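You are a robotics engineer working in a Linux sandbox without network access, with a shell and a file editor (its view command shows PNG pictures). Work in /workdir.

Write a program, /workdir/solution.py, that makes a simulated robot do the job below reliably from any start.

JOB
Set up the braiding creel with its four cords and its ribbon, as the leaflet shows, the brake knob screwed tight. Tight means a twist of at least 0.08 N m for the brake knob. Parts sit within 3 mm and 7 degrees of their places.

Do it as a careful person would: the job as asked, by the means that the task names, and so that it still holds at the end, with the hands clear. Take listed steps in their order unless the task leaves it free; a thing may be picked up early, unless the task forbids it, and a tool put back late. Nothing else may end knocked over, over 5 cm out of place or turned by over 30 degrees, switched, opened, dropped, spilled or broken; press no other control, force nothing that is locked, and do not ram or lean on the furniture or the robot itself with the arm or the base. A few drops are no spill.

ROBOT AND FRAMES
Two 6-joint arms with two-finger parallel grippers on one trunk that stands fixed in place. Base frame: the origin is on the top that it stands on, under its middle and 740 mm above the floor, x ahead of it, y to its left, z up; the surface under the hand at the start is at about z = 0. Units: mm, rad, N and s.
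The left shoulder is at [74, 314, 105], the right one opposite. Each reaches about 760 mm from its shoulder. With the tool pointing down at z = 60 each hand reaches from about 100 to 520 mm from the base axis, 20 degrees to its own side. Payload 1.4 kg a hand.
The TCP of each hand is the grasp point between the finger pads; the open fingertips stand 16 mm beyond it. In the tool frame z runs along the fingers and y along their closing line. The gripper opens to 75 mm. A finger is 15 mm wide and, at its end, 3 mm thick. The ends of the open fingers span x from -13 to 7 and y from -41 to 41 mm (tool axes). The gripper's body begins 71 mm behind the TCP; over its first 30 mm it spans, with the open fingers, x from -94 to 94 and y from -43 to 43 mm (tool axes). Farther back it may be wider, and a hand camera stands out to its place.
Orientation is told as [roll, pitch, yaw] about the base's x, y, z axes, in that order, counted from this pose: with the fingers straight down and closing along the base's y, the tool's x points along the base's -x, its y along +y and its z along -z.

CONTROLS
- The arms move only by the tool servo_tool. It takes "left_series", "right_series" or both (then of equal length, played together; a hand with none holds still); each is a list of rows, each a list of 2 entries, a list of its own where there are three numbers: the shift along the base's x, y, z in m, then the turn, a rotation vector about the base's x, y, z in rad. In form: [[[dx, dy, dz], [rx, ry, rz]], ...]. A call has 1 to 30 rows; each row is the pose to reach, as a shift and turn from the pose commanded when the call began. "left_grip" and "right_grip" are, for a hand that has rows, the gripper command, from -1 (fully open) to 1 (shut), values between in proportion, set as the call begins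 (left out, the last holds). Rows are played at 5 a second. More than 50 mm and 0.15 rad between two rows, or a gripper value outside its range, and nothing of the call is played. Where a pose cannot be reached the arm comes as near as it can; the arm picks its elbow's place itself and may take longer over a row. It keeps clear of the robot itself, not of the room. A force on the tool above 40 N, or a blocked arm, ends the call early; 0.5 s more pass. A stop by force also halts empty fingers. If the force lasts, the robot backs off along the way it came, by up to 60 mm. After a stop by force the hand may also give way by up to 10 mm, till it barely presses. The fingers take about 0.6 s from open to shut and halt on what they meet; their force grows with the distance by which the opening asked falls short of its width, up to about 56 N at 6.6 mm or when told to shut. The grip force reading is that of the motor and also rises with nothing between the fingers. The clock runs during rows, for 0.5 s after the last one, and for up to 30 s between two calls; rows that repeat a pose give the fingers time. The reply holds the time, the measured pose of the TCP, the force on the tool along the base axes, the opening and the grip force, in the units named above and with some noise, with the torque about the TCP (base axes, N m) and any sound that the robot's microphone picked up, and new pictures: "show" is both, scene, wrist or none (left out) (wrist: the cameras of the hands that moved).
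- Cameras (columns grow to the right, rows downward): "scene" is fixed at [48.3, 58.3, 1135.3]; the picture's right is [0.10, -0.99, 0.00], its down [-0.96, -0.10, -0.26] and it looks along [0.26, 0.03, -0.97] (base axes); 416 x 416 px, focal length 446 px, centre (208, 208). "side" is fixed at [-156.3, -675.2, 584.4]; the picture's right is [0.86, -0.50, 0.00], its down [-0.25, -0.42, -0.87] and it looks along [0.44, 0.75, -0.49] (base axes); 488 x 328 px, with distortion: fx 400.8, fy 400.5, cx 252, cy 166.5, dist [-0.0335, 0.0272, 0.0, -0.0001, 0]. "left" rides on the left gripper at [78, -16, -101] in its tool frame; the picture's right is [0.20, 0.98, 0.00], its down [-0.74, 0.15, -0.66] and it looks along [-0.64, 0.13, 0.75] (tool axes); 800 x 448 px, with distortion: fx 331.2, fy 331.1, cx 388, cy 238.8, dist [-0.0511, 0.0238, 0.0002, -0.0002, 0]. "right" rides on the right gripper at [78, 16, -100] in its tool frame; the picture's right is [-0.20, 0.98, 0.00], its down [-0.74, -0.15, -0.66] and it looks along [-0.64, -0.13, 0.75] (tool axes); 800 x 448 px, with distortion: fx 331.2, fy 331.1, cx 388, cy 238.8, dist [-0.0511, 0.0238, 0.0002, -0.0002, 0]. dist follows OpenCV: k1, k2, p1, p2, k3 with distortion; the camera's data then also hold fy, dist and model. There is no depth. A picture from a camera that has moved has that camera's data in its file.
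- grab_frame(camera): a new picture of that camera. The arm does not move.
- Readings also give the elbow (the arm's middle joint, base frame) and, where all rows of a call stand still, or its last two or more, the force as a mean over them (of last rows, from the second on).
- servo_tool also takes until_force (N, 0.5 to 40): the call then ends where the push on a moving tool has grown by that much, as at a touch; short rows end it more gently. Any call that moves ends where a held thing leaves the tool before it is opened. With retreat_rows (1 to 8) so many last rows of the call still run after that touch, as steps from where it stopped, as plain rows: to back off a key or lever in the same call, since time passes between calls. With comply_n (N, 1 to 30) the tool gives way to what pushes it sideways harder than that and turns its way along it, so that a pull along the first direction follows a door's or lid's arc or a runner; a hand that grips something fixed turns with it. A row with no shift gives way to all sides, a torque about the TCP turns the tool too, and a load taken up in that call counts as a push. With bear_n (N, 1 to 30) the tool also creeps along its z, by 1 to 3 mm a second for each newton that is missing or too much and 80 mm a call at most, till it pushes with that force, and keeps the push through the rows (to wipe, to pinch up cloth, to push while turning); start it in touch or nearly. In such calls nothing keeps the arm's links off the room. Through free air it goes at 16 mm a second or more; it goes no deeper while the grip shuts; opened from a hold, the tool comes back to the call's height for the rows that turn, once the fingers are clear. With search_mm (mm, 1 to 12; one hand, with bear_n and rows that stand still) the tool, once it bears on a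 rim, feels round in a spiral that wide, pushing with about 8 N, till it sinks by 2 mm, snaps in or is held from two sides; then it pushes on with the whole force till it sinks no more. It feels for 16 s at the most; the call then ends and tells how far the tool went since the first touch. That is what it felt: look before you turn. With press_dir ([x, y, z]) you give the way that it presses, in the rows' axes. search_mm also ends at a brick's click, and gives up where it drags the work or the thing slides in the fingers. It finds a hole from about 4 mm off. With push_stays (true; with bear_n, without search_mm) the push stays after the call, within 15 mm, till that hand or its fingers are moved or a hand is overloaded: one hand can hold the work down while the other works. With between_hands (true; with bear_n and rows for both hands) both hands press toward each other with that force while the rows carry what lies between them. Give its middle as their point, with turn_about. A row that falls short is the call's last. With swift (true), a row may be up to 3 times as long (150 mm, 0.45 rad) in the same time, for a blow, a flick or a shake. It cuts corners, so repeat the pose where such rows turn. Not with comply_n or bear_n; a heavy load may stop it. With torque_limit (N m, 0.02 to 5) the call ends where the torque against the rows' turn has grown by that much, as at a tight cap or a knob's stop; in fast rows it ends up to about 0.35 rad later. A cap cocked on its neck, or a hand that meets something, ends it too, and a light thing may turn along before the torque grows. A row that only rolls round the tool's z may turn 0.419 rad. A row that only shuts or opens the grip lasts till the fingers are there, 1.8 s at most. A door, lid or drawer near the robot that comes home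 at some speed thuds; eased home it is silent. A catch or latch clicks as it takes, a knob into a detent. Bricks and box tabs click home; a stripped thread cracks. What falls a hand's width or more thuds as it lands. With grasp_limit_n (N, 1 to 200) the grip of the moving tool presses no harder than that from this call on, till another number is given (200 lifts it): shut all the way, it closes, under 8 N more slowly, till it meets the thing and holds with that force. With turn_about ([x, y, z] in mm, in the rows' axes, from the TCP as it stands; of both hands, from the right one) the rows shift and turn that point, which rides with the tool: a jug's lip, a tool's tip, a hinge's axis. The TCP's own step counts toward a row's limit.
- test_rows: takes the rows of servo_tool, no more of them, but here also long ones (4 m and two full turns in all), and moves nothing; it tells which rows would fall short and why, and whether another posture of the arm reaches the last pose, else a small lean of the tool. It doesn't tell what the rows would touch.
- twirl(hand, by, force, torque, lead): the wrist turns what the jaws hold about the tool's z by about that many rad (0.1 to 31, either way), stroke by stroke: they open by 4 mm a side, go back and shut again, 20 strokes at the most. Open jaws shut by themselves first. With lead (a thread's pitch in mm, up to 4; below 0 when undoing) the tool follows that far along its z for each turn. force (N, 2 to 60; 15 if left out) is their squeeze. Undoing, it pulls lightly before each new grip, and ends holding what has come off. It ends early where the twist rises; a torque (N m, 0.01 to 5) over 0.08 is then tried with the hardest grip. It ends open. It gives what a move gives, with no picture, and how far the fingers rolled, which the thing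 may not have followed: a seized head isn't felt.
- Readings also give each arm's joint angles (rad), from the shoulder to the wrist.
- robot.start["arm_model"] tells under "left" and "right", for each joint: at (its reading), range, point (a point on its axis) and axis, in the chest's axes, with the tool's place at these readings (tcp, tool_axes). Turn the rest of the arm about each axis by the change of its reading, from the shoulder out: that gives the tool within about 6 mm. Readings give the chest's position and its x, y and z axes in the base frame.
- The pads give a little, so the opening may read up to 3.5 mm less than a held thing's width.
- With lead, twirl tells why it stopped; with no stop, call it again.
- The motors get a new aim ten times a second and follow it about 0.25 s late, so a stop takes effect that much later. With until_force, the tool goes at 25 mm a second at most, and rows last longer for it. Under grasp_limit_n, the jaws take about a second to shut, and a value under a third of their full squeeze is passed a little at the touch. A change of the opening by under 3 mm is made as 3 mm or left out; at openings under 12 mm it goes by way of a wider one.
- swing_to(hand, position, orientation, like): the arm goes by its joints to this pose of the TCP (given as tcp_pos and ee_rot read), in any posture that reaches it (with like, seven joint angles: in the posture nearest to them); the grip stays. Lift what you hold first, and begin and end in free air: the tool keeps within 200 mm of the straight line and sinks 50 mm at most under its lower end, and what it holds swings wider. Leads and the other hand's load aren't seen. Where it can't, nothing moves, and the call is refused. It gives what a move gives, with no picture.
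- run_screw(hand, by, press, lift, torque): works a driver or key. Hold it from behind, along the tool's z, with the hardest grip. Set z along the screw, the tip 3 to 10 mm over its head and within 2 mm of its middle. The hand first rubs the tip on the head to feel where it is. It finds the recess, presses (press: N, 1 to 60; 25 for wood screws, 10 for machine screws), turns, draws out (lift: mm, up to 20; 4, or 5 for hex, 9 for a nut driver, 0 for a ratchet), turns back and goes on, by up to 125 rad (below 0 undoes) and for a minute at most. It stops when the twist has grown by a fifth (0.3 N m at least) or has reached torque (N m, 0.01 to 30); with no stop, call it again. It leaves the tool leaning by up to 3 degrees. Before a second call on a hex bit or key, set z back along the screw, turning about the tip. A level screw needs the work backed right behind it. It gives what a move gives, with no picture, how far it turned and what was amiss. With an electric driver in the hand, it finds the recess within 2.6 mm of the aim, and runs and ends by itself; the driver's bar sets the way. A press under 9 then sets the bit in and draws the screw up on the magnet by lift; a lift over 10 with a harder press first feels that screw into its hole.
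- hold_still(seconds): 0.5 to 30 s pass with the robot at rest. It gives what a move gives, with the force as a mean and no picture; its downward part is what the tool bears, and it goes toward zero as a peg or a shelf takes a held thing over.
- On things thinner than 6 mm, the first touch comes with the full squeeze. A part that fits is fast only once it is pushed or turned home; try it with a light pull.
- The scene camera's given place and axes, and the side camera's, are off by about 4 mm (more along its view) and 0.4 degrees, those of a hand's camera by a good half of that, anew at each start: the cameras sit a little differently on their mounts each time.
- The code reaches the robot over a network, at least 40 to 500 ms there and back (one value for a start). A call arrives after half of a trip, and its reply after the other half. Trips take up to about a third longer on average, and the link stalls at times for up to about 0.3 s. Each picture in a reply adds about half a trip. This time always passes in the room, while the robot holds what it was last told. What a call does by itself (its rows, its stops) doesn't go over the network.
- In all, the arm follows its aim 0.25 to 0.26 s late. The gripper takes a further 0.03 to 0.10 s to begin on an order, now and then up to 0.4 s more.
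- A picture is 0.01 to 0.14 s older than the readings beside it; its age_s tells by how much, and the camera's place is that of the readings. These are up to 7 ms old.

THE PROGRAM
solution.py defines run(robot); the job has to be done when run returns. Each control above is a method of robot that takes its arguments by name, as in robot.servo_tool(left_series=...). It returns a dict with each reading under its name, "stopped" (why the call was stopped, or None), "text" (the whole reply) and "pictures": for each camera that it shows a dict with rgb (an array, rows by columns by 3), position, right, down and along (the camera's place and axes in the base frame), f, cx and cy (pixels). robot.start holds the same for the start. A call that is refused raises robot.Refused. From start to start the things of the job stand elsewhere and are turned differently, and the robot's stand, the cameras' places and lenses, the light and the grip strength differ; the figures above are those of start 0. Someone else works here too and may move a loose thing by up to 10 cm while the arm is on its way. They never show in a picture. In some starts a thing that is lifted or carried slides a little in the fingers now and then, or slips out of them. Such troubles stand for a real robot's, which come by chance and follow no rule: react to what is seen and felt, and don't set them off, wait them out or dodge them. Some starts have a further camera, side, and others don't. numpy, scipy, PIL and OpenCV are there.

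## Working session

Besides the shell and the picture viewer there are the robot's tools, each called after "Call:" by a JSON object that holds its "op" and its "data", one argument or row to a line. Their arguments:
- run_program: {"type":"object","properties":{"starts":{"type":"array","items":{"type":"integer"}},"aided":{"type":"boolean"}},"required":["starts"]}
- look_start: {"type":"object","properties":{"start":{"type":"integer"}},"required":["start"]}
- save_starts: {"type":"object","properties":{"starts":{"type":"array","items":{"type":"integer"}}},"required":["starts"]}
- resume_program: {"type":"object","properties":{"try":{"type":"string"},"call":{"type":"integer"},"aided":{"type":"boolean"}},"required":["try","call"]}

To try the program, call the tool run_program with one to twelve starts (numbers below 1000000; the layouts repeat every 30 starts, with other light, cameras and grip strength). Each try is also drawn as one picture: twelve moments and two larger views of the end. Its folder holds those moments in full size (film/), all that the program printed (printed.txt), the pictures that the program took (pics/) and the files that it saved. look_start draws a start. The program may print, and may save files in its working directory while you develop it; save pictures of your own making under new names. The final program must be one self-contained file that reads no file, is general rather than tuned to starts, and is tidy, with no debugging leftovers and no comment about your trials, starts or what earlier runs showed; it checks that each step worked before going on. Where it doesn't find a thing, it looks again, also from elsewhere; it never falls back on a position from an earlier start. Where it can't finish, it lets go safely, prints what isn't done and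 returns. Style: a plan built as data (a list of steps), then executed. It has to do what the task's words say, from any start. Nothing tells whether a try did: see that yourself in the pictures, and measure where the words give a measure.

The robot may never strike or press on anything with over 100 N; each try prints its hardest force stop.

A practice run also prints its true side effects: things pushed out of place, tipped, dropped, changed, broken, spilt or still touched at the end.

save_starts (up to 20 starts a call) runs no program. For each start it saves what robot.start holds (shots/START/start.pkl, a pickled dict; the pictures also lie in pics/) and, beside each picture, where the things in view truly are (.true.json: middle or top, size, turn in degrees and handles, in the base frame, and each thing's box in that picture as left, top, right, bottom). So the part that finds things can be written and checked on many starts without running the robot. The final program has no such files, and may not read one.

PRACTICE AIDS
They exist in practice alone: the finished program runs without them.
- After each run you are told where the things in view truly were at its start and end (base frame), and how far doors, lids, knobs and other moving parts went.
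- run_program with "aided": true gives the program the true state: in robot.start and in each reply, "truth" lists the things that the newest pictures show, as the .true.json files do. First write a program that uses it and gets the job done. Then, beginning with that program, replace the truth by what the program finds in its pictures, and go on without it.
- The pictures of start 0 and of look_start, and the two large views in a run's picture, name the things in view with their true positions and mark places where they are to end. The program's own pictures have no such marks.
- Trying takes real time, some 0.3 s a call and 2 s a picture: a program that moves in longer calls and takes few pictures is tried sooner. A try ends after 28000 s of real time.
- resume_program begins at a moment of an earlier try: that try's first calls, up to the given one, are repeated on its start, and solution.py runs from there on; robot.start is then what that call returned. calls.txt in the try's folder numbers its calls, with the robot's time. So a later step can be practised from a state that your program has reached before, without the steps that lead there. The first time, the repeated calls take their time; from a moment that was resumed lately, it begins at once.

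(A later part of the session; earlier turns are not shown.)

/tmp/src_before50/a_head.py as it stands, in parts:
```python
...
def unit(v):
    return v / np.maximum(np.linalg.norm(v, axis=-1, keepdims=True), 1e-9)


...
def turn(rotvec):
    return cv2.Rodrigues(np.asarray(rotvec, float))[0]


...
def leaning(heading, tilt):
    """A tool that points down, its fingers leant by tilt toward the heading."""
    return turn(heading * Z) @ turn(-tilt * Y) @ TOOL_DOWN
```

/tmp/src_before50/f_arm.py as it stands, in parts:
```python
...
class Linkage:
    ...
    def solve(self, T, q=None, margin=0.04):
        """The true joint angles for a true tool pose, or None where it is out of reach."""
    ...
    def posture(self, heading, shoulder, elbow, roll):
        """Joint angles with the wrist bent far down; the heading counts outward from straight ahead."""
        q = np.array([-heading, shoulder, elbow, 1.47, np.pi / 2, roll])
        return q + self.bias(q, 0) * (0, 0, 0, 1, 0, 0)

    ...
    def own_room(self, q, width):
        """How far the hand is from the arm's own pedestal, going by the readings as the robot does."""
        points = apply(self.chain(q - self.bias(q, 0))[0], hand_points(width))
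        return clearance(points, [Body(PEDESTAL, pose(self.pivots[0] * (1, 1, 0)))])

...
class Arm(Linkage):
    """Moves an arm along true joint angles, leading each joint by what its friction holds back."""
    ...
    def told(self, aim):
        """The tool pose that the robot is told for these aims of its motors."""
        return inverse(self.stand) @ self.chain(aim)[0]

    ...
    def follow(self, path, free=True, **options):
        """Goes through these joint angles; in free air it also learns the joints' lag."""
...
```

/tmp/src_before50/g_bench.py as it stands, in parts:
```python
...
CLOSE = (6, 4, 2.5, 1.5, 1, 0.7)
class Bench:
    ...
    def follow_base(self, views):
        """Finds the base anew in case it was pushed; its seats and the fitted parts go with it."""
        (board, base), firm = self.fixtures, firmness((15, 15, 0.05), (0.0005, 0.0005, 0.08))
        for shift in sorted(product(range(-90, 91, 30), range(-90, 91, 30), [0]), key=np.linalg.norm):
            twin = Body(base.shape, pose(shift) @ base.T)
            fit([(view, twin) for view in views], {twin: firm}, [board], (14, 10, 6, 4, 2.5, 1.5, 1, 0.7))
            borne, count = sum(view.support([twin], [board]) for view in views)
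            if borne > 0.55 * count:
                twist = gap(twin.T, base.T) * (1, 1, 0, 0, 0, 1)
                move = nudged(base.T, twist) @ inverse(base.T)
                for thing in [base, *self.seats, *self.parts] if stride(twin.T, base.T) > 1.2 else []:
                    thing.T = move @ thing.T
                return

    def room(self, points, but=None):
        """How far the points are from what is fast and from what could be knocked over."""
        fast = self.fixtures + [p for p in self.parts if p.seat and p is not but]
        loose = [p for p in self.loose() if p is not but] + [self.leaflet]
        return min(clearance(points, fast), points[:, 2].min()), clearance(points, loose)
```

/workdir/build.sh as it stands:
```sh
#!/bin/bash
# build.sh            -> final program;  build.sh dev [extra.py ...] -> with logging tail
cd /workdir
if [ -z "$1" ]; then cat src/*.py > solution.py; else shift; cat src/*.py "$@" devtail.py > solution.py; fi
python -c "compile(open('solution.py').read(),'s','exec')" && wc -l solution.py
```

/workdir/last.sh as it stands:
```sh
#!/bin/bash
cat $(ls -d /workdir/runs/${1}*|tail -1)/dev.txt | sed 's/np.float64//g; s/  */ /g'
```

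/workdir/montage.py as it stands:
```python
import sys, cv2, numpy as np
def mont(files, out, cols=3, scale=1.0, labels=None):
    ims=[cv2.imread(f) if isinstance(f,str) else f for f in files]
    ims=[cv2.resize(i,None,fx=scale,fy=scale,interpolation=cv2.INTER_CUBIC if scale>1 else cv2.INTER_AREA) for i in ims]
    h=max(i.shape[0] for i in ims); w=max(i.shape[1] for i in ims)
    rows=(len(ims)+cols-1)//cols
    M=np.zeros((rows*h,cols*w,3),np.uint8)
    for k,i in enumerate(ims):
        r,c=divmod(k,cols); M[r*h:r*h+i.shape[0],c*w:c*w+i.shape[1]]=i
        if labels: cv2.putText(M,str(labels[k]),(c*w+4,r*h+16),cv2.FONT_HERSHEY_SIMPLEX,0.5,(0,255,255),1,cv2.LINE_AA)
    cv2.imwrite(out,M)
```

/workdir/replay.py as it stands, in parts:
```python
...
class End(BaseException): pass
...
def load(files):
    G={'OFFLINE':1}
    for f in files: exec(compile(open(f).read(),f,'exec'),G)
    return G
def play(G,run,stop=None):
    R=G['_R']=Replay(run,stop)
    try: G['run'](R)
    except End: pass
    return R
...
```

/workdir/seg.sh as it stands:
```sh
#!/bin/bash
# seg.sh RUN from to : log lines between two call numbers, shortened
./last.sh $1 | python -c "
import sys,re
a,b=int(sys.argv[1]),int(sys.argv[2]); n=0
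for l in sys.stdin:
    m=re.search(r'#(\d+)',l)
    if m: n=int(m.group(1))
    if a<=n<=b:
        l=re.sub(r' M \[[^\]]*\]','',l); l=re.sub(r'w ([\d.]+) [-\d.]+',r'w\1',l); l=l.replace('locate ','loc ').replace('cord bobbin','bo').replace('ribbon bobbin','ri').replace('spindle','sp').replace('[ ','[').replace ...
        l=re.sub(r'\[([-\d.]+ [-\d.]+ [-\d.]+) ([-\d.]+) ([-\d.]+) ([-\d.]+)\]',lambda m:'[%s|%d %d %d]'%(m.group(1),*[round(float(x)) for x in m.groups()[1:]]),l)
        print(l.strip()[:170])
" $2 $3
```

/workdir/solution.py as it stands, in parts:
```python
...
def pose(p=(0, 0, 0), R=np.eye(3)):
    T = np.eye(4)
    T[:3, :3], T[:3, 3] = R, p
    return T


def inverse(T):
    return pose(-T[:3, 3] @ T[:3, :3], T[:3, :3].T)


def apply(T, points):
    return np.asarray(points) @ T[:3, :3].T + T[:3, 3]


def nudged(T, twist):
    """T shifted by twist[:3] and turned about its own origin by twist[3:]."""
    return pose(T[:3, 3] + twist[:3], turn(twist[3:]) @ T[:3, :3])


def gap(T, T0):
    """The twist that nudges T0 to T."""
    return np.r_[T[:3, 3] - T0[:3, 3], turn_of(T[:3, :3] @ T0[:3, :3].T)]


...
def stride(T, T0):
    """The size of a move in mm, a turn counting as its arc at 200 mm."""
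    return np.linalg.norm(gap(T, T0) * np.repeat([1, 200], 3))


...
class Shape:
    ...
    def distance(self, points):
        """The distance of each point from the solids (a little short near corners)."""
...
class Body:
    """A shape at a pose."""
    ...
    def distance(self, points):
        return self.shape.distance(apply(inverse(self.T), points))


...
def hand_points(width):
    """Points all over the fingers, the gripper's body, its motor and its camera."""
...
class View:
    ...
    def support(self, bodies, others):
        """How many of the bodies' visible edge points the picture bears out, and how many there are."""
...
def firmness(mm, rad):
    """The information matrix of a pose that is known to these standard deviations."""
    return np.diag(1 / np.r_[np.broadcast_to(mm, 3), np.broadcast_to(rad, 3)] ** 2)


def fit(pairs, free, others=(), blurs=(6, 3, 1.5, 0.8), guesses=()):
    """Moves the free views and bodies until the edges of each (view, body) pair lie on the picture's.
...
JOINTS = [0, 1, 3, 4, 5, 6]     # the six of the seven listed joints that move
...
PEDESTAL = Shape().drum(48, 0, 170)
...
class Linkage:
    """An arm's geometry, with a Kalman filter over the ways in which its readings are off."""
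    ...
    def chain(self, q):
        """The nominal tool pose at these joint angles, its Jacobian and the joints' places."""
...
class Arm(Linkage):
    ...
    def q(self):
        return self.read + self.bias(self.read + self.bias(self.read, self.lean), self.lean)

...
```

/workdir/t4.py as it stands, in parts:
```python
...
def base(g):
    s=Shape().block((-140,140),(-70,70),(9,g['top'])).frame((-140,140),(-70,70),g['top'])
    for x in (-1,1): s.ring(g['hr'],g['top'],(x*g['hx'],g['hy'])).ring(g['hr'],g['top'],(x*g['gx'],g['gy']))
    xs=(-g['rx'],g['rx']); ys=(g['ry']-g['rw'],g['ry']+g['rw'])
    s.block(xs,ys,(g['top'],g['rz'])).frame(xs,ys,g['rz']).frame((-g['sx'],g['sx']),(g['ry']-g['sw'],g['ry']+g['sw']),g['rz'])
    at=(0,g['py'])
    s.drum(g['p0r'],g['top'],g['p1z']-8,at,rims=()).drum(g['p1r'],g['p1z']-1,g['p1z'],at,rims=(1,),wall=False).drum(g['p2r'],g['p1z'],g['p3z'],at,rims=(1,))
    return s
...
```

```bash
cd /workdir && pkill -f t71.py; python - <<'E'
p='src/g_bench.py'; s=open(p).read()
a=s.index("        (board, base), firm = self.fixtures"); b=s.index("    def room(self")
s=s[:a]+'''        (board, base), firm = self.fixtures, firmness((15, 15, 0.05), (0.0005, 0.0005, 0.08))
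        others, freed = [board, *self.parts], {copy(view): firmness(2, 0.006) for view in views}
        for shift in sorted(product(range(-90, 91, 30), range(-90, 91, 30), [0]), key=np.linalg.norm):
            twin = Body(base.shape, pose(shift) @ base.T)
            fit([(view, twin) for view in views], {twin: firm}, others, (14, 10, *CLOSE))
            borne, count = sum(view.support([twin], others) for view in views)
            if borne > 0.55 * count:
                break
        else:
            return
        fit(list(product(freed, (board, twin))), {twin: firm, **freed}, [twin, *others], CLOSE)
        if stride(twin.T, base.T) > 3:
            move = nudged(base.T, gap(twin.T, base.T) * (1, 1, 0, 0, 0, 1)) @ inverse(base.T)
            for thing in [base, *self.seats, *self.parts]:
                thing.T = move @ thing.T
            for view, refitted in zip(views, freed):
                view.T = refitted.T

'''+s[b:]
open(p,'w').write(s)
E
./build.sh dev xc.py
cat > t72.py <<'E'
# follow_base with the present solution.py on first surveys
import sys,time
from replay import *
G=load(['solution.py']); G['P']=lambda *a: None
s0=G['stride']
def st(a,b):
    r=s0(a,b)
    if sys._getframe(1).f_code.co_name=='follow_base': print(sys.argv[1],'stride %.2f'%r,(G['gap'](a,b)*G['K3']).round(1),sys._getframe(1).f_locals['borne']/sys._getframe(1).f_locals['count']); raise End()
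    return r
G['stride']=st
play(G,sys.argv[1],60)
E
ls -d runs/04[789]* | xargs -n1 basename | xargs -P2 -n1 timeout 100 python t72.py 2>&1 | tail -30
```

```text
1960 solution.py
  File "/workdir/replay.py", line 33, in play
    R=G['_R']=Replay(run,stop)
              ~~~~~~^^^^^^^^^^
  File "/workdir/replay.py", line 9, in __init__
    s.dir=rundir(run); s.L=pickle.load(open(s.dir+'/log.pkl','rb')); s.i=0; s.stop=stop; s.files={}
                                       ~~~~^^^^^^^^^^^^^^^^^^^^^^^
FileNotFoundError: [Errno 2] No such file or directory: '/workdir/runs/047_start424/log.pkl'
Traceback (most recent call last):
  File "/workdir/t72.py", line 11, in <module>
    play(G,sys.argv[1],60)
    ~~~~^^^^^^^^^^^^^^^^^^
  File "/workdir/replay.py", line 33, in play
    R=G['_R']=Replay(run,stop)
              ~~~~~~^^^^^^^^^^
  File "/workdir/replay.py", line 9, in __init__
    s.dir=rundir(run); s.L=pickle.load(open(s.dir+'/log.pkl','rb')); s.i=0; s.stop=stop; s.files={}
                                       ~~~~^^^^^^^^^^^^^^^^^^^^^^^
FileNotFoundError: [Errno 2] No such file or directory: '/workdir/runs/047_start425/log.pkl'
048_start422 stride 0.70 [-0.2  0.6  0.   0.7  0.7 -1.6] 0.812880177586837
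048_start420 stride 2.09 [ 1.9  0.4 -0.2  1.4  3.8  1.3] 0.7916361831778733
048_start424 stride 2.19 [ 2.   0.6 -0.2  1.2  3.  -1.4] 0.7636952651561273
048_start426 stride 0.70 [-0.   0.5 -0.   0.4  1.  -1.9] 0.8345259662496287
048_start427 stride 0.48 [-0.2  0.4  0.   0.2  0.1 -0.9] 0.8272800661285206
048_start428 stride 2.31 [ 2.1  0.7 -0.1  0.7  2.6 -2.4] 0.819774784011025
049_start429 stride 1.21 [ 0.8  0.8 -0.   0.7  1.3 -0.8] 0.821666642208651
049_start430 stride 2.02 [ 1.6  0.9 -0.1  0.8  2.5 -2.4] 0.7937484374695816
049_start431 stride 1.17 [ 0.7  0.8 -0.1  0.9  1.7 -0.8] 0.8170891607636322
049_start432 stride 0.77 [-0.1  0.6 -0.   0.   0.3 -2. ] 0.8216960387931189
049_start433 stride 1.07 [ 0.5  0.8 -0.   0.7  1.6 -0.9] 0.8160438110962309
049_start454 stride 2.12 [ 1.9  0.6 -0.1  1.   2.9 -1.7] 0.7893202759085861
```

Call:
{"op": "run_program", "data": {
  "starts": [429,434,435,436,437,438],
  "aided": true
}}

```text
start 429: the program ran to its end; ended at 1186 s after 526 calls; force stops 0; side effects: none; picture: runs/050_start429/film.png
truly, at the start (base frame, mm): creel base middle [390.0, 110.0, 61.0], turned 0.0 degrees; creel spindle middle [463.0, 441.0, 51.0], turned 163.0 degrees; cord bobbin middle [528.0, 395.0, 34.0], turned -106.0 degrees; creel spindle middle [421.0, 214.0, 51.0], turned 47.0 degrees; cord bobbin middle [331.0, 410.0, 34.0], turned -76.0 degrees; creel spindle middle [457.0, 398.0, 51.0], turned -78.0 degrees; cord bobbin middle [272.0, 258.0, 34.0], turned -54.0 degrees; creel spindle middle [502.0, 191.0, 33.0], turned 157.0 degrees; cord bobbin middle [345.0, 250.0, 34.0], turned -90.0 degrees; ribbon bobbin middle [295.0, -228.0, 18.0], turned 107.0 degrees; brake disc middle [517.0, -199.0, 15.0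], turned 78.0 degrees; guide comb middle [460.0, -225.0, 36.0], turned -90.0 degrees; brake knob middle [445.0, -337.0, 20.0], turned -143.0 degrees; napkin middle [325.0, 613.0, 19.0], its own corners [[330.0, 726.0, 1.0], [367.0, 634.0, 1.0], [285.0, 519.0, 1.0], [240.0, 672.0, 1.0]], 33% lying open; blue work board middle [390.0, 50.0, 13.0], turned -90.0 degrees; leaflet middle [670.0, 58.0, 133.0], turned -90.0 degrees
truly, at the end (base frame, mm): creel base middle [390.0, 110.0, 61.0], turned 0.0 degrees; creel spindle middle [456.0, 150.0, 59.0], turned 128.0 degrees; cord bobbin middle [502.0, 98.0, 68.0], turned -165.0 degrees; creel spindle middle [324.0, 150.0, 59.0], turned 34.0 degrees; cord bobbin middle [279.0, 97.0, 68.0], turned -137.0 degrees; creel spindle middle [502.0, 98.0, 59.0], turned -139.0 degrees; cord bobbin middle [456.0, 150.0, 68.0], turned -61.0 degrees; creel spindle middle [278.0, 98.0, 59.0], turned 104.0 degrees; cord bobbin middle [323.0, 151.0, 68.0], turned -108.0 degrees; ribbon bobbin middle [391.0, 124.0, 82.0], turned 121.0 degrees; brake disc middle [389.0, 125.0, 97.0], turned 117.0 degrees; guide comb middle [390.0, 57.0, 60.0], turned 180.0 degrees; brake knob middle [390.0, 125.0, 113.0], turned -69.0 degrees; napkin middle [325.0, 613.0, 19.0], its own corners [[330.0, 726.0, 1.0], [367.0, 634.0, 1.0], [285.0, 519.0, 1.0], [240.0, 672.0, 1.0]], 33% lying open
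Looking again: the brake knob is not where it was
The creel is set up.

start 434: the program ran to its end; ended at 1531 s after 633 calls; force stops 0; side effects: none; picture: runs/050_start434/film.png
truly, at the start (base frame, mm): creel base middle [290.0, 160.0, 61.0], turned 0.0 degrees; creel spindle middle [459.0, 463.0, 42.0], turned -23.0 degrees; cord bobbin middle [343.0, 463.0, 34.0], turned 163.0 degrees; creel spindle middle [249.0, 267.0, 19.0], turned -77.0 degrees; cord bobbin middle [153.0, 388.0, 34.0], turned -126.0 degrees; creel spindle middle [469.0, 413.0, 42.0], turned 90.0 degrees; cord bobbin middle [229.0, 399.0, 34.0], turned 92.0 degrees; creel spindle middle [352.0, 43.0, 51.0], turned -43.0 degrees; cord bobbin middle [245.0, 300.0, 34.0], turned -90.0 degrees; ribbon bobbin middle [195.0, -240.0, 18.0], turned -169.0 degrees; brake disc middle [338.0, -283.0, 15.0], turned 109.0 degrees; guide comb middle [360.0, -175.0, 36.0], turned -90.0 degrees; brake knob middle [317.0, -210.0, 20.0], turned 159.0 degrees; napkin middle [225.0, 663.0, 19.0], its own corners [[230.0, 776.0, 1.0], [267.0, 684.0, 1.0], [185.0, 569.0, 1.0], [140.0, 722.0, 1.0]], 33% lying open; leaflet middle [577.0, 59.0, 133.0], turned -90.0 degrees; blue work board middle [290.0, 100.0, 13.0], turned -90.0 degrees
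truly, at the end (base frame, mm): creel base middle [290.0, 160.0, 61.0], turned 0.0 degrees; creel spindle middle [224.0, 201.0, 59.0], turned -74.0 degrees; cord bobbin middle [402.0, 148.0, 68.0], turned 103.0 degrees; creel spindle middle [178.0, 148.0, 59.0], turned 91.0 degrees; cord bobbin middle [224.0, 200.0, 68.0], turned 115.0 degrees; creel spindle middle [356.0, 200.0, 59.0], turned 63.0 degrees; cord bobbin middle [356.0, 200.0, 68.0], turned 40.0 degrees; creel spindle middle [402.0, 148.0, 59.0], turned -36.0 degrees; cord bobbin middle [160.0, 280.0, 34.0], turned -91.0 degrees; ribbon bobbin middle [289.0, 176.0, 82.0], turned -63.0 degrees; brake disc middle [289.0, 175.0, 97.0], turned -130.0 degrees; guide comb middle [360.0, -175.0, 36.0], turned -90.0 degrees; brake knob middle [290.0, 175.0, 113.0], turned -129.0 degrees; napkin middle [225.0, 663.0, 19.0], its own corners [[230.0, 776.0, 1.0], [267.0, 684.0, 1.0], [185.0, 569.0, 1.0], [140.0, 722.0, 1.0]], 33% lying open; blue work board middle [290.0, 100.0, 13.0], turned -90.0 degrees
Looking again: the cord bobbin is not where it was
Looking again: the left arm was stopped: stopped in row 7 (left hand): the held thing left the tool; the commanded pose is now the measured one
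Looking again: the left arm was stopped: it fell short
Looking again: the left arm was stopped: it fell short
Looking again: the left arm was stopped: it fell short
Looking again: the left arm was stopped: it fell short
Looking again: the left arm was stopped: it fell short
Not done: the four cord bobbins on the spindles; the comb in its slot

start 435: the program ran to its end; ended at 1372 s after 573 calls; force stops 0; side effects: none; picture: runs/050_start435/film.png
truly, at the start (base frame, mm): creel base middle [390.0, 110.0, 61.0], turned 0.0 degrees; creel spindle middle [451.0, 468.0, 51.0], turned 24.0 degrees; cord bobbin middle [478.0, 407.0, 34.0], turned -109.0 degrees; creel spindle middle [472.0, 191.0, 32.0], turned 176.0 degrees; cord bobbin middle [339.0, 383.0, 34.0], turned 47.0 degrees; creel spindle middle [527.0, 344.0, 51.0], turned -9.0 degrees; cord bobbin middle [246.0, 322.0, 34.0], turned -45.0 degrees; creel spindle middle [512.0, 215.0, 51.0], turned 64.0 degrees; cord bobbin middle [346.0, 235.0, 34.0], turned 119.0 degrees; ribbon bobbin middle [293.0, -189.0, 18.0], turned 129.0 degrees; brake disc middle [321.0, -336.0, 15.0], turned 91.0 degrees; guide comb middle [460.0, -225.0, 36.0], turned -90.0 degrees; brake knob middle [524.0, -208.0, 20.0], turned 73.0 degrees; blue work board middle [390.0, 50.0, 13.0], turned -90.0 degrees; napkin middle [325.0, 613.0, 19.0], its own corners [[330.0, 726.0, 1.0], [367.0, 634.0, 1.0], [285.0, 519.0, 1.0], [240.0, 672.0, 1.0]], 33% lying open; purple work board middle [550.0, 115.0, -182.0], turned -90.0 degrees
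truly, at the end (base frame, mm): creel base middle [389.0, 111.0, 61.0], turned 0.0 degrees; creel spindle middle [455.0, 151.0, 59.0], turned -4.0 degrees; cord bobbin middle [456.0, 151.0, 68.0], turned -139.0 degrees; creel spindle middle [278.0, 99.0, 59.0], turned -103.0 degrees; cord bobbin middle [501.0, 98.0, 68.0], turned -35.0 degrees; creel spindle middle [501.0, 98.0, 59.0], turned -60.0 degrees; cord bobbin middle [322.0, 151.0, 68.0], turned -80.0 degrees; creel spindle middle [323.0, 151.0, 59.0], turned 36.0 degrees; cord bobbin middle [278.0, 99.0, 68.0], turned 38.0 degrees; ribbon bobbin middle [390.0, 125.0, 82.0], turned 145.0 degrees; brake disc middle [390.0, 126.0, 97.0], turned 171.0 degrees; guide comb middle [390.0, 57.0, 60.0], turned -180.0 degrees; brake knob middle [389.0, 126.0, 113.0], turned 119.0 degrees; napkin middle [325.0, 613.0, 19.0], its own corners [[330.0, 726.0, 1.0], [367.0, 634.0, 1.0], [285.0, 519.0, 1.0], [240.0, 672.0, 1.0]], 33% lying open
Looking again: the left arm was stopped: stopped in row 4 (left hand): the held thing left the tool; the commanded pose is now the measured one
Looking again: the left arm was stopped: stopped in row 5 (left hand): the held thing left the tool; the commanded pose is now the measured one
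The creel is set up.

start 436: the program ran to its end; ended at 1254 s after 571 calls; force stops 0; side effects: none; picture: runs/050_start436/film.png
truly, at the start (base frame, mm): creel base middle [340.0, 160.0, 61.0], turned 0.0 degrees; creel spindle middle [380.0, 360.0, 52.0], turned -90.0 degrees; cord bobbin middle [497.0, 452.0, 34.0], turned 133.0 degrees; creel spindle middle [325.0, 41.0, 51.0], turned 67.0 degrees; cord bobbin middle [356.0, 501.0, 34.0], turned -74.0 degrees; creel spindle middle [496.0, 352.0, 51.0], turned 35.0 degrees; cord bobbin middle [251.0, 491.0, 34.0], turned -46.0 degrees; creel spindle middle [472.0, 261.0, 51.0], turned -83.0 degrees; cord bobbin middle [307.0, 294.0, 34.0], turned -57.0 degrees; ribbon bobbin middle [475.0, -189.0, 18.0], turned 152.0 degrees; brake disc middle [258.0, -334.0, 15.0], turned 20.0 degrees; guide comb middle [410.0, -175.0, 36.0], turned -90.0 degrees; brake knob middle [248.0, -232.0, 20.0], turned 23.0 degrees; napkin middle [275.0, 663.0, 19.0], its own corners [[280.0, 776.0, 1.0], [317.0, 684.0, 1.0], [235.0, 569.0, 1.0], [190.0, 722.0, 1.0]], 33% lying open; blue work board middle [340.0, 100.0, 13.0], turned -90.0 degrees
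truly, at the end (base frame, mm): creel base middle [339.0, 160.0, 61.0], turned 0.0 degrees; creel spindle middle [406.0, 201.0, 59.0], turned -118.0 degrees; cord bobbin middle [406.0, 201.0, 68.0], turned 96.0 degrees; creel spindle middle [451.0, 149.0, 59.0], turned 99.0 degrees; cord bobbin middle [273.0, 201.0, 68.0], turned -128.0 degrees; creel spindle middle [273.0, 201.0, 59.0], turned -5.0 degrees; cord bobbin middle [228.0, 149.0, 68.0], turned 26.0 degrees; creel spindle middle [228.0, 148.0, 59.0], turned -124.0 degrees; cord bobbin middle [450.0, 148.0, 68.0], turned -118.0 degrees; ribbon bobbin middle [340.0, 176.0, 82.0], turned -93.0 degrees; brake disc middle [340.0, 175.0, 97.0], turned 120.0 degrees; guide comb middle [339.0, 107.0, 60.0], turned 180.0 degrees; brake knob middle [339.0, 175.0, 113.0], turned 110.0 degrees; napkin middle [275.0, 663.0, 18.0], its own corners [[280.0, 776.0, 1.0], [317.0, 684.0, 1.0], [236.0, 569.0, 1.0], [190.0, 722.0, 1.0]], 32% lying open
Looking again: the left arm was stopped: stopped in row 5 (left hand): the held thing left the tool; the commanded pose is now the measured one
Looking again: the cord bobbin is not where it was
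The creel is set up.

start 437: the program ran to its end; ended at 969 s after 448 calls; force stops 0; side effects: none; picture: runs/050_start437/film.png
truly, at the start (base frame, mm): creel base middle [340.0, 160.0, 61.0], turned 0.0 degrees; creel spindle middle [406.0, 517.0, 51.0], turned -146.0 degrees; cord bobbin middle [441.0, 408.0, 34.0], turned -40.0 degrees; creel spindle middle [425.0, -10.0, 51.0], turned -63.0 degrees; cord bobbin middle [361.0, 414.0, 34.0], turned 77.0 degrees; creel spindle middle [507.0, 432.0, 42.0], turned -11.0 degrees; cord bobbin middle [278.0, 438.0, 34.0], turned 98.0 degrees; creel spindle middle [371.0, 19.0, 51.0], turned -163.0 degrees; cord bobbin middle [274.0, 282.0, 34.0], turned 51.0 degrees; ribbon bobbin middle [352.0, -203.0, 18.0], turned 28.0 degrees; brake disc middle [255.0, -299.0, 15.0], turned 149.0 degrees; guide comb middle [410.0, -175.0, 36.0], turned -90.0 degrees; brake knob middle [398.0, -352.0, 14.0], turned 58.0 degrees; napkin middle [275.0, 663.0, 19.0], its own corners [[280.0, 776.0, 1.0], [317.0, 684.0, 1.0], [235.0, 569.0, 1.0], [190.0, 722.0, 1.0]], 33% lying open; blue work board middle [340.0, 100.0, 13.0], turned -90.0 degrees
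truly, at the end (base frame, mm): creel base middle [340.0, 160.0, 61.0], turned 0.0 degrees; creel spindle middle [406.0, 200.0, 59.0], turned 171.0 degrees; cord bobbin middle [453.0, 147.0, 68.0], turned -69.0 degrees; creel spindle middle [228.0, 148.0, 59.0], turned -63.0 degrees; cord bobbin middle [227.0, 148.0, 68.0], turned 3.0 degrees; creel spindle middle [274.0, 200.0, 59.0], turned -56.0 degrees; cord bobbin middle [407.0, 200.0, 68.0], turned 47.0 degrees; creel spindle middle [452.0, 148.0, 59.0], turned -137.0 degrees; cord bobbin middle [274.0, 199.0, 68.0], turned 26.0 degrees; ribbon bobbin middle [341.0, 175.0, 82.0], turned 40.0 degrees; brake disc middle [340.0, 175.0, 97.0], turned -140.0 degrees; guide comb middle [341.0, 107.0, 60.0], turned 180.0 degrees; brake knob middle [340.0, 175.0, 113.0], turned -165.0 degrees; napkin middle [275.0, 663.0, 19.0], its own corners [[280.0, 776.0, 1.0], [317.0, 684.0, 1.0], [235.0, 569.0, 1.0], [190.0, 722.0, 1.0]], 33% lying open; blue work board middle [340.0, 100.0, 13.0], turned -90.0 degrees
The creel is set up.

start 438: the program ran to its end; ended at 1045 s after 442 calls; force stops 0; side effects: none; picture: runs/050_start438/film.png
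truly, at the start (base frame, mm): creel base middle [340.0, 160.0, 61.0], turned 0.0 degrees; creel spindle middle [382.0, 536.0, 51.0], turned 63.0 degrees; cord bobbin middle [495.0, 445.0, 34.0], turned -45.0 degrees; creel spindle middle [354.0, 16.0, 51.0], turned -59.0 degrees; cord bobbin middle [320.0, 482.0, 34.0], turned 55.0 degrees; creel spindle middle [442.0, 516.0, 51.0], turned 63.0 degrees; cord bobbin middle [197.0, 373.0, 34.0], turned 119.0 degrees; creel spindle middle [450.0, 300.0, 52.0], turned -90.0 degrees; cord bobbin middle [295.0, 300.0, 34.0], turned -90.0 degrees; ribbon bobbin middle [290.0, -302.0, 18.0], turned -155.0 degrees; brake disc middle [478.0, -238.0, 15.0], turned 128.0 degrees; guide comb middle [410.0, -175.0, 36.0], turned -90.0 degrees; brake knob middle [286.0, -230.0, 20.0], turned 103.0 degrees; napkin middle [275.0, 663.0, 19.0], its own corners [[280.0, 776.0, 1.0], [317.0, 684.0, 1.0], [235.0, 569.0, 1.0], [190.0, 722.0, 1.0]], 33% lying open; blue work board middle [340.0, 100.0, 13.0], turned -90.0 degrees; leaflet middle [615.0, 100.0, 133.0], turned -90.0 degrees
truly, at the end (base frame, mm): creel base middle [340.0, 160.0, 61.0], turned 0.0 degrees; creel spindle middle [273.0, 201.0, 59.0], turned -10.0 degrees; cord bobbin middle [406.0, 199.0, 68.0], turned -83.0 degrees; creel spindle middle [227.0, 149.0, 59.0], turned -64.0 degrees; cord bobbin middle [273.0, 201.0, 68.0], turned -2.0 degrees; creel spindle middle [451.0, 149.0, 59.0], turned 25.0 degrees; cord bobbin middle [227.0, 149.0, 68.0], turned 1.0 degrees; creel spindle middle [406.0, 200.0, 59.0], turned -100.0 degrees; cord bobbin middle [450.0, 149.0, 68.0], turned -105.0 degrees; ribbon bobbin middle [340.0, 176.0, 82.0], turned -55.0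 degrees; brake disc middle [339.0, 176.0, 97.0], turned -160.0 degrees; guide comb middle [340.0, 107.0, 60.0], turned 180.0 degrees; brake knob middle [340.0, 175.0, 113.0], turned -158.0 degrees; napkin middle [275.0, 663.0, 19.0], its own corners [[280.0, 776.0, 1.0], [317.0, 684.0, 1.0], [235.0, 569.0, 1.0], [190.0, 722.0, 1.0]], 33% lying open
The creel is set up.
```

```bash
cd /workdir; grep "^=====" runs/050_start434/dev.txt | cut -c1-170; grep -n "out of reach" runs/050_start434/dev.txt | cut -c1-500 | head -8
```

```text
===== survey #39 55s leaflet [191. -99.  -0.]
===== #39 ribbon bobbin R t32 p56 r94/5 c2.1 [ -95 -399    9]>[ 0 15 73] seat 1s
===== #63 brake disc R t0 p38 r44/3 c3.9 [  48 -442    9]>[  -5 -205    9] 3s
===== #79 brake disc L t8 p38 r-3/-2 c0.6 [  -6 -206    9]>[ 0 15 91] seat 1s
===== #107 brake knob R t24 p32 r13/9 c3.1 [  28 -369    9]>[  -5 -160    9] 2s
===== #123 brake knob L t8 p32 r-6/-2 c0.0 [  -6 -162    9]>[  0  15 102] seat 0s
===== TROUBLE #202 the left arm was stopped: stopped in row 19 (left hand): the torque grew by the amount asked; the commanded pose is now the measured one
===== #207 brake knob L t8 p32 r-2/-2 c0.0 [  0  15 102]>[  0  15 102] seat 1s
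===== TROUBLE #216 the left arm was stopped: stopped in row 4 (left hand): the torque grew by the amount asked; the commanded pose is now the measured one
===== #221 spindle L t8 p10 r5/-6 c0.0 [  62 -116    9]>[112 -12  17] seat 1s
===== #242 spindle L t8 p10 r-7/3 c0.0 [179 253   0]>[66 40 17] seat 1s
===== #264 spindle L t8 p10 r-5/0 c0.1 [170 303   0]>[-66  40  17] seat 1s
===== #286 cord bobbin L t0 p44 r-26/1 c0.1 [-44 139   9]>[ -65 -160    9] 2s
===== TROUBLE #288 the cord bobbin is not where it was
===== survey #324 43s leaflet [ 191. -100.   -0.]
===== #324 spindle L t-110 p10 r18/70 c9.7 [ -1 116  23]>[  76 -148   24] 59s
===== TROUBLE #334 the left arm was stopped: stopped in row 7 (left hand): the held thing left the tool; the commanded pose is now the measured one
===== TROUBLE #337 the spindle has left the fingers
===== survey #373 44s leaflet [ 191. -100.   -0.]
===== #373 spindle L t-98 p24 r4/23 c14.1 [-10  99  25]>[ -44 -127   24] 69s
===== #387 spindle L t-60 p10 r33/-73 c8.2 [ -43 -126   24]>[  55 -115    9] 5s
===== #401 spindle L t8 p10 r-4/6 c0.0 [  58 -114    9]>[-112  -12   17] seat 0s
===== #422 cord bobbin L t16 p44 r-1/-6 c0.2 [ 53 303   9]>[112 -12  43] seat 2s
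===== #446 cord bobbin L t8 p44 r-4/3 c0.0 [-61 238   9]>[66 40 43] seat 1s
===== #470 cord bobbin L t0 p44 r45/12 c1.5 [-137  227   10]>[-66  40  43] seat 2s
===== #495 cord bobbin L t-16 p44 r36/20 c4.1 [-129  119   10]>[-65 175   9] 4s
===== TROUBLE #496 the left arm was stopped: it fell short
===== survey #528 19s leaflet [ 191. -100.   -0.]
===== #528 cord bobbin L t-16 p44 r34/10 c4.1 [-129  119    9]>[-65 175   9] 4s
===== TROUBLE #529 the left arm was stopped: it fell short
===== survey #561 19s leaflet [ 191. -100.   -0.]
===== #561 cord bobbin L t-24 p44 r33/39 c4.1 [-129  119   10]>[-65 115   9] 4s
===== TROUBLE #562 the left arm was stopped: it fell short
===== survey #594 19s leaflet [ 191. -100.   -0.]
===== #594 cord bobbin L t-24 p44 r32/39 c4.1 [-129  119   10]>[-65 115   9] 4s
===== TROUBLE #595 the left arm was stopped: it fell short
===== survey #627 20s leaflet [ 191. -100.   -0.]
===== #627 cord bobbin L t-8 p44 r41/6 c4.3 [-129  119   10]>[-125 -115    9] 4s
===== TROUBLE #628 the left arm was stopped: it fell short
726:  #496 servo_tool: left hand out of reach, approached as far as the arm can: row 20 (row 20: the arm would meet the robot's body; short by 4.0 mm and 0.017 rad) None
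748:  #529 servo_tool: left hand out of reach, approached as far as the arm can: row 14 (row 14: the arm would meet the robot's body; short by 7.0 mm and 0.017 rad) None
770:  #562 servo_tool: left hand out of reach, approached as far as the arm can: row 14 (row 14: the arm would meet the robot's body; short by 6.0 mm and 0.017 rad) None
792:  #595 servo_tool: left hand out of reach, approached as far as the arm can: row 14 (row 14: the arm would meet the robot's body; short by 5.0 mm and 0.017 rad) None
814:  #628 servo_tool: left hand out of reach, approached as far as the arm can: row 15 (row 15: the arm would meet the robot's body; short by 13.0 mm and 0.035 rad) None
```

```bash
cd /workdir; ./seg.sh 050_start434 495 500; python - <<'E'
import pickle,numpy as np
np.set_printoptions(precision=3,suppress=True,linewidth=200)
L=pickle.load(open('runs/050_start434/log.pkl','rb'))
for i in (495,496,529,562,595,628):
    n,kw,r=L[i]
    print(i,n,len(kw.get('left_series',[])),r['left_joint angles'],r['left_tcp_pos'],r['left_ee_rot'],r['left_elbow'],r['left_width'])
print(L[496][2]['text'][:900])
print(L[0][2]['arm_model']['left'])
E
```

```text
look l #495 [0.5 -0.4 -0.5|2 -2 4] 348/396
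===== #495 bo L t-16 p44 r36/20 c4.1 [-129 119 10]>[-65 175 9] 4s
#496 servo_tool: left hand out of reach approached as far as the arm can: row 20 (row 20: the arm would meet the robot's body; short by 4.0 mm and 0.017 rad) None
===== TROUBLE #496 the left arm was stopped: it fell short
#499 grip F [-0.7 0.2 0.0] w60.1
495 servo_tool 1 [0.466, -0.148, 0.0, 1.988, 1.309, 1.518, 0.227] [219.9, 198.8, 119.8] [-0.051, 0.019, -0.241] [43.1, 308.9, 366.0] 60.1
496 servo_tool 21 [-0.415, -0.368, 0.0, 2.344, 1.393, 1.361, 0.644] [164.2, 279.9, 92.5] [-0.026, 0.307, 1.08] [-8.9, 269.9, 351.0] 60.1
529 servo_tool 15 [-0.365, -0.349, 0.0, 2.321, 1.382, 1.37, 0.607] [168.9, 280.0, 93.6] [-0.042, 0.288, 0.988] [-6.0, 275.1, 352.9] 61.3
562 servo_tool 15 [-0.511, -0.264, 0.0, 2.334, 1.403, 1.295, 0.586] [168.9, 282.1, 92.1] [-0.037, 0.426, 1.136] [17.9, 276.1, 359.8] 59.5
595 servo_tool 15 [-0.51, -0.258, 0.0, 2.335, 1.403, 1.295, 0.581] [168.0, 281.9, 91.6] [-0.037, 0.431, 1.131] [18.0, 277.2, 360.0] 59.5
628 servo_tool 16 [-0.279, -0.482, 0.0, 2.332, 1.358, 1.435, 0.728] [171.5, 278.3, 97.0] [-0.056, 0.141, 1.009] [-37.9, 272.2, 339.0] 59.5
time: 1184.6
left_tcp_pos: [164.2, 279.9, 92.5]
left_ee_rot: [-0.026, 0.307, 1.08]
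left_contact_force: [0.2, -0.4, 0.6]
left_moment: [0.01, -0.03, 0.0]
left_width: 60.1
left_finger_force: 0.1
left_joint angles: [-0.415, -0.368, 0.0, 2.344, 1.393, 1.361, 0.644]
left_elbow: [-8.9, 269.9, 351.0]
left hand out of reach, approached as far as the arm can: row 20 (row 20: the arm would meet the robot's body; short by 4.0 mm and 0.017 rad)
right_tcp_pos: [128.6, -456.9, 206.8]
right_ee_rot: [0.049, -0.283, -1.258]
right_contact_force: [-0.4, 0.8, 0.4]
right_moment: [0.03, 0.03, 0.01]
right_width: 75.0
right_finger_force: 0.0
right_joint angles: [-1.204, -0.408, 0.0, 1.801, 1.464, 1.538, 0.052]
right_elbow: [30.0, -220.9, 346.9]
left joints allow a turn about the tool's z of: [0.873, -0.175]
chest position: [0.1, 0.0, 105.0]
chest axes: [[1.0, 0.0, 0.0], [0.0, 1.0, 0.0], [0.0, 0.0, 1.0]]
{'at': [-0.88, 0.06667, 0.0, 1.80327, 1.28212, 1.58109, -0.86568], 'range': [[-2.58309, 3.01942], [-1.53589, 2.05949], [0.0, 0.0], [0.03491, 3.05433], [-1.53589, 1.53589], [0.03491, 3.10669], [-2.05949, 2.05949]], 'point': [[60.0, 300.0, -40.9], [72.8, 315.4, 0.0], [72.8, 315.4, 0.0], [84.0, 328.9, 263.4], [244.4, 523.0, 248.6], [269.0, 552.9, 174.2], [243.4, 522.4, 139.3]], 'axis': [[0.0, 0.0, -1.0], [-0.7708, 0.6371, 0.0], [0.0, 0.0, 0.0], [-0.7708, 0.6371, 0.0], [-0.7708, 0.6371, 0.0], [0.6371, 0.7707, -0.0104], [0.0146, 0.0015, 0.9999]], 'slides': [False, False, False, False, False, False, False], 'tcp': [197.5, 521.6, 9.0], 'tool_axes': [[-0.9998, -0.0144, 0.0146], [-0.0144, 0.9999, -0.0012], [-0.0146, -0.0015, -0.9999]]}
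```

```bash
cd /workdir; grep -l "meet the robot" runs/*/dev.txt | wc -l; grep -c "meet the robot" runs/*/dev.txt | grep -v ":0"; cat > t73.py <<'E'
# own_room at the poses where the robot said it would meet itself
import sys,re
from replay import *
G=load(['solution.py']); globals().update({k:v for k,v in G.items() if k[0]!='_' and k not in('load','play','P')})
for d in sorted(glob.glob('runs/*')):
    if not os.path.exists(d+'/log.pkl') or 'meet the robot' not in open(d+'/dev.txt').read(): continue
    L=pickle.load(open(d+'/log.pkl','rb'))
    for i,(n,kw,r) in enumerate(L):
        if n=='servo_tool' and isinstance(r,dict) and 'meet the robot' in r['text']:
            side='left' if 'left hand out' in r['text'] else 'right'
            A=Linkage(L[0][2],side,np.eye(4)); q=np.array(r[side+'_joint angles'])[JOINTS]; w=round(r[side+'_width'])
            pts=apply(A.chain(q)[0],hand_points(w)); dd=Body(PEDESTAL,pose(A.pivots[0]*(1,1,0))).distance(pts); j=dd.argmin()
            m=re.search(r'out of reach.*',r['text']).group(0)
            print(d[5:],i,side[0],q.round(2),'w',w,'own %.0f'%dd[j],hand_points(w)[j].round(),'z %.0f'%pts[j,2],len(kw[side+'_series']),m[-110:][m[-110:].find('row'):])
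E
python t73.py | cut -c1-230 | tail -40
```

```text
7
runs/019_start0/dev.txt:1
runs/028_start47/dev.txt:2
runs/030_start67/dev.txt:9
runs/030_start80/dev.txt:10
runs/031_start104/dev.txt:1
runs/044_start176/dev.txt:2
runs/050_start434/dev.txt:5Traceback (most recent call last):
  File "/workdir/t73.py", line 6, in <module>
    if not os.path.exists(d+'/log.pkl') or 'meet the robot' not in open(d+'/dev.txt').read(): continue
                                                                   ~~~~^^^^^^^^^^^^^^
FileNotFoundError: [Errno 2] No such file or directory: 'runs/004_start0/dev.txt'
```

```bash
cd /workdir; sed -i "s|if not os.path.exists(d+'/log.pkl') or|if not os.path.exists(d+'/log.pkl') or not os.path.exists(d+'/dev.txt') or|" t73.py; python t73.py | cut -c1-230 | tail -40; grep -il "test_rows" *.py | head -20
```

```text
019_start0 177 l [-0.29 -0.55  2.52  0.73  1.58  0.12] w 60 own 0 [ 102.   18. -125.] z 124 2 row 1 (row 1: the arm would meet the robot's body; short by 3.0 mm and 0.017 rad)
028_start47 473 l [ 1.63  0.04  2.44  1.1   2.51 -0.97] w 42 own 91 [  7. -50. -90.] z 145 5 row 4 (row 4: the arm would meet the robot's body; short by 4.0 mm and 0.0 rad)
028_start47 474 l [ 1.63  0.04  2.44  1.08  2.51 -0.97] w 42 own 90 [  7. -50. -90.] z 142 5 row 3 (row 3: the arm would meet the robot's body; short by 6.0 mm and 0.0 rad)
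030_start67 341 l [ 1.59  0.15  2.43  1.18  2.66 -0.89] w 8 own 91 [-94. -50. -90.] z 56 3 row 2 (row 2: the arm would meet the robot's body; short by 3.0 mm and 0.017 rad)
030_start67 363 l [ 1.6   0.15  2.44  1.2   2.67 -0.85] w 8 own 89 [-44. -50. -90.] z 102 3 row 2 (row 2: the arm would meet the robot's body; short by 4.0 mm and 0.0 rad)
030_start67 365 l [ 1.6   0.18  2.47  1.17  2.68 -0.85] w 8 own 81 [-94. -50. -90.] z 47 4 row 1 (row 1: the arm would meet the robot's body; short by 11.0 mm and 0.017 rad)
030_start67 366 l [ 1.6   0.18  2.48  1.17  2.69 -0.85] w 8 own 81 [-94. -50. -90.] z 47 4 row 1 (row 1: the arm would meet the robot's body; short by 12.0 mm and 0.035 rad)
030_start67 375 l [ 1.6   0.18  2.5   1.16  2.7  -0.84] w 8 own 77 [-94. -50. -90.] z 44 4 row 2 (row 2: the arm would meet the robot's body; short by 11.0 mm and 0.035 rad)
030_start67 376 l [ 1.6   0.18  2.49  1.16  2.7  -0.84] w 8 own 78 [-94. -50. -90.] z 44 4 row 1 (row 1: the arm would meet the robot's body; short by 11.0 mm and 0.07 rad)
030_start67 377 l [ 1.6   0.18  2.49  1.16  2.7  -0.84] w 8 own 78 [-94. -50. -90.] z 44 4 row 1 (row 1: the arm would meet the robot's body; short by 6.0 mm and 0.07 rad)
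030_start67 378 l [ 1.6   0.18  2.49  1.16  2.7  -0.84] w 8 own 78 [-94. -50. -90.] z 44 4 row 1 (row 1: the arm would meet the robot's body; short by 12.0 mm and 0.035 rad)
030_start67 386 l [ 1.59  0.16  2.48  1.14  2.69 -0.87] w 8 own 82 [-94. -50. -90.] z 46 7 row 6 (row 6: the arm would meet the robot's body; short by 5.0 mm and 0.0 rad)
030_start80 437 l [ 1.6   0.22  2.17  1.26  2.62 -0.87] w 8 own 139 [  7. -50. -90.] z 167 4 row 3 (row 3: the arm would meet the robot's body; short by 15.0 mm and 0.122 rad)
030_start80 439 l [ 1.61  0.2   2.18  1.25  2.61 -0.87] w 8 own 136 [  7. -50. -90.] z 168 9 row 7 (row 7: the arm would meet the robot's body; short by 3.0 mm and 0.017 rad)
030_start80 440 l [ 1.61  0.19  2.19  1.24  2.61 -0.86] w 8 own 135 [  7. -50. -90.] z 167 11 row 10 (row 10: the arm would meet the robot's body; short by 4.0 mm and 0.017 rad)
030_start80 443 l [ 1.61  0.18  2.19  1.22  2.61 -0.86] w 8 own 135 [  7. -50. -90.] z 165 13 row 12 (row 12: the arm would meet the robot's body; short by 3.0 mm and 0.035 rad)
030_start80 444 l [ 1.61  0.17  2.22  1.18  2.61 -0.86] w 8 own 132 [  7. -50. -90.] z 159 20 row 17 (row 17: the arm would meet the robot's body; short by 4.0 mm and 0.017 rad)
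030_start80 447 l [ 1.62  0.18  2.2   1.2   2.61 -0.82] w 8 own 133 [  7. -50. -90.] z 159 4 row 1 (row 1: the arm would meet the robot's body; short by 6.0 mm and 0.052 rad)
030_start80 448 l [ 1.62  0.18  2.2   1.2   2.61 -0.82] w 8 own 133 [  7. -50. -90.] z 159 4 row 1 (row 1: the arm would meet the robot's body; short by 13.0 mm and 0.07 rad)
030_start80 449 l [ 1.62  0.18  2.2   1.2   2.61 -0.82] w 8 own 133 [  7. -50. -90.] z 159 4 row 1 (row 1: the arm would meet the robot's body; short by 10.0 mm and 0.052 rad)
030_start80 450 l [ 1.62  0.18  2.2   1.2   2.61 -0.82] w 8 own 133 [  7. -50. -90.] z 159 4 row 1 (row 1: the arm would meet the robot's body; short by 9.0 mm and 0.087 rad)
030_start80 467 l [ 1.61  0.16  2.25  1.18  2.62 -0.91] w 8 own 129 [  7. -50. -90.] z 161 4 row 3 (row 3: the arm would meet the robot's body; short by 7.0 mm and 0.035 rad)
031_start104 502 r [-1.2  -1.18  1.78  1.47  1.54  0.06] w 24 own 75 [102. -18. -88.] z 241 30 row 9 (row 9: the arm would meet the robot's body; short by 7.0 mm and 0.035 rad)
044_start176 558 l [-0.93 -0.26  2.34  1.29  1.01 -0.86] w 43 own -1 [102. -36. -88.] z 138 30 row 24 (row 24: the arm would meet the robot's body; short by 1.0 mm and 0.07 rad)
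044_start176 616 l [-0.94 -0.23  2.34  1.28  1.   -0.85] w 43 own -1 [102. -36. -88.] z 137 30 row 24 (row 24: the arm would meet the robot's body; short by 1.0 mm and 0.052 rad)
050_start434 496 l [-0.42 -0.37  2.34  1.39  1.36  0.64] w 60 own 14 [  7.  54. -57.] z 148 21 row 20 (row 20: the arm would meet the robot's body; short by 4.0 mm and 0.017 rad)
050_start434 529 l [-0.36 -0.35  2.32  1.38  1.37  0.61] w 61 own 21 [  7.  55. -57.] z 148 15 row 14 (row 14: the arm would meet the robot's body; short by 7.0 mm and 0.017 rad)
050_start434 562 l [-0.51 -0.26  2.33  1.4   1.3   0.59] w 60 own 20 [  7.  53. -51.] z 140 15 row 14 (row 14: the arm would meet the robot's body; short by 6.0 mm and 0.017 rad)
050_start434 595 l [-0.51 -0.26  2.34  1.4   1.3   0.58] w 60 own 20 [  7.  51. -45.] z 134 15 row 14 (row 14: the arm would meet the robot's body; short by 5.0 mm and 0.017 rad)
050_start434 628 l [-0.28 -0.48  2.33  1.36  1.44  0.73] w 60 own 16 [  7.  54. -57.] z 151 16 row 15 (row 15: the arm would meet the robot's body; short by 13.0 mm and 0.035 rad)
```

```bash
cd /workdir; cat > xt1.py <<'E'

def main(robot):
    rng=np.random.default_rng(1); out=[]
    A=Arm(robot,'left',np.eye(4))
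    A.follow([A.q-0.3*np.eye(6)[1]],free=False)
    for width in (60,20):
        A.follow(list(np.linspace(A.q,A.posture(0,-0.3,1.7,0),12)[1:]),width=width)
        T0=A.told(A.aim); n=0
        while n<(330 if width==60 else 170):
            az=rng.uniform(-1.3,1.0); z=rng.uniform(15,170); way=np.array([np.cos(az),np.sin(az),0])
            R=turn(rng.uniform(0,0.9)*unit(np.r_[rng.normal(size=2),0]))@leaning(az+rng.uniform(-2,2),0)
            qs=[]; q=None
            for r in np.arange(260,40,-3.0):
                q=A.solve(pose(A.pivots[0]*(1,1,0)+r*way+z*Z,R),q,margin=0.03)
                if q is None:
                    if qs: break
                    continue
                o=A.own_room(q,width)
                if o<66: qs.append(q)
                if o<-12 or len(qs)>=27: break
            if len(qs)<10: continue
            n+=1
            qs=list(np.linspace(A.aim,qs[0],4)[1:-1])+qs
            rows=[[(t[:3]/1000).tolist(),t[3:].tolist()] for t in (gap(A.told(q),T0) for q in qs)]
            try: r=robot.r.test_rows(left_series=rows)['text']
            except robot.Refused as e: r='REFUSED '+str(e)
            out.append((width,np.array(qs),r))
            if n<4: print(r[:700])
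    pickle.dump(out,open('walls.pkl','wb'))
E
./build.sh dev xc.py xt1.py
```

```text
1989 solution.py
```

Call:
{"op": "run_program", "data": {
  "starts": [434],
  "aided": true
}}

```text
start 434: the program ran to its end; ended at 57 s after 503 calls; force stops 0; side effects: none; picture: runs/051_start434/film.png
truly, at the start (base frame, mm): creel base middle [290.0, 160.0, 61.0], turned 0.0 degrees; creel spindle middle [459.0, 463.0, 42.0], turned -23.0 degrees; cord bobbin middle [343.0, 463.0, 34.0], turned 163.0 degrees; creel spindle middle [249.0, 267.0, 19.0], turned -77.0 degrees; cord bobbin middle [153.0, 388.0, 34.0], turned -126.0 degrees; creel spindle middle [469.0, 413.0, 42.0], turned 90.0 degrees; cord bobbin middle [229.0, 399.0, 34.0], turned 92.0 degrees; creel spindle middle [352.0, 43.0, 51.0], turned -43.0 degrees; cord bobbin middle [245.0, 300.0, 34.0], turned -90.0 degrees; ribbon bobbin middle [195.0, -240.0, 18.0], turned -169.0 degrees; brake disc middle [338.0, -283.0, 15.0], turned 109.0 degrees; guide comb middle [360.0, -175.0, 36.0], turned -90.0 degrees; brake knob middle [317.0, -210.0, 20.0], turned 159.0 degrees; napkin middle [225.0, 663.0, 19.0], its own corners [[230.0, 776.0, 1.0], [267.0, 684.0, 1.0], [185.0, 569.0, 1.0], [140.0, 722.0, 1.0]], 33% lying open; leaflet middle [577.0, 59.0, 133.0], turned -90.0 degrees; blue work board middle [290.0, 100.0, 13.0], turned -90.0 degrees
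truly, at the end (base frame, mm): creel base middle [290.0, 160.0, 61.0], turned 0.0 degrees; creel spindle middle [459.0, 463.0, 42.0], turned -23.0 degrees; cord bobbin middle [343.0, 463.0, 34.0], turned 163.0 degrees; creel spindle middle [249.0, 267.0, 19.0], turned -77.0 degrees; cord bobbin middle [153.0, 388.0, 34.0], turned -126.0 degrees; creel spindle middle [469.0, 413.0, 42.0], turned 90.0 degrees; cord bobbin middle [229.0, 399.0, 34.0], turned 92.0 degrees; creel spindle middle [352.0, 43.0, 51.0], turned -43.0 degrees; cord bobbin middle [245.0, 300.0, 34.0], turned -90.0 degrees; ribbon bobbin middle [195.0, -240.0, 18.0], turned -169.0 degrees; brake disc middle [338.0, -283.0, 15.0], turned 109.0 degrees; guide comb middle [360.0, -175.0, 36.0], turned -90.0 degrees; brake knob middle [317.0, -210.0, 20.0], turned 159.0 degrees; blue work board middle [290.0, 100.0, 13.0], turned -90.0 degrees; leaflet middle [577.0, 59.0, 133.0], turned -90.0 degrees; napkin middle [225.0, 663.0, 19.0], its own corners [[230.0, 776.0, 1.0], [267.0, 684.0, 1.0], [185.0, 569.0, 1.0], [140.0, 722.0, 1.0]], 33% lying open
every row is in reach
every row is in reach
every row is in reach
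every row is in reach
every row is in reach
every row is in reach
```

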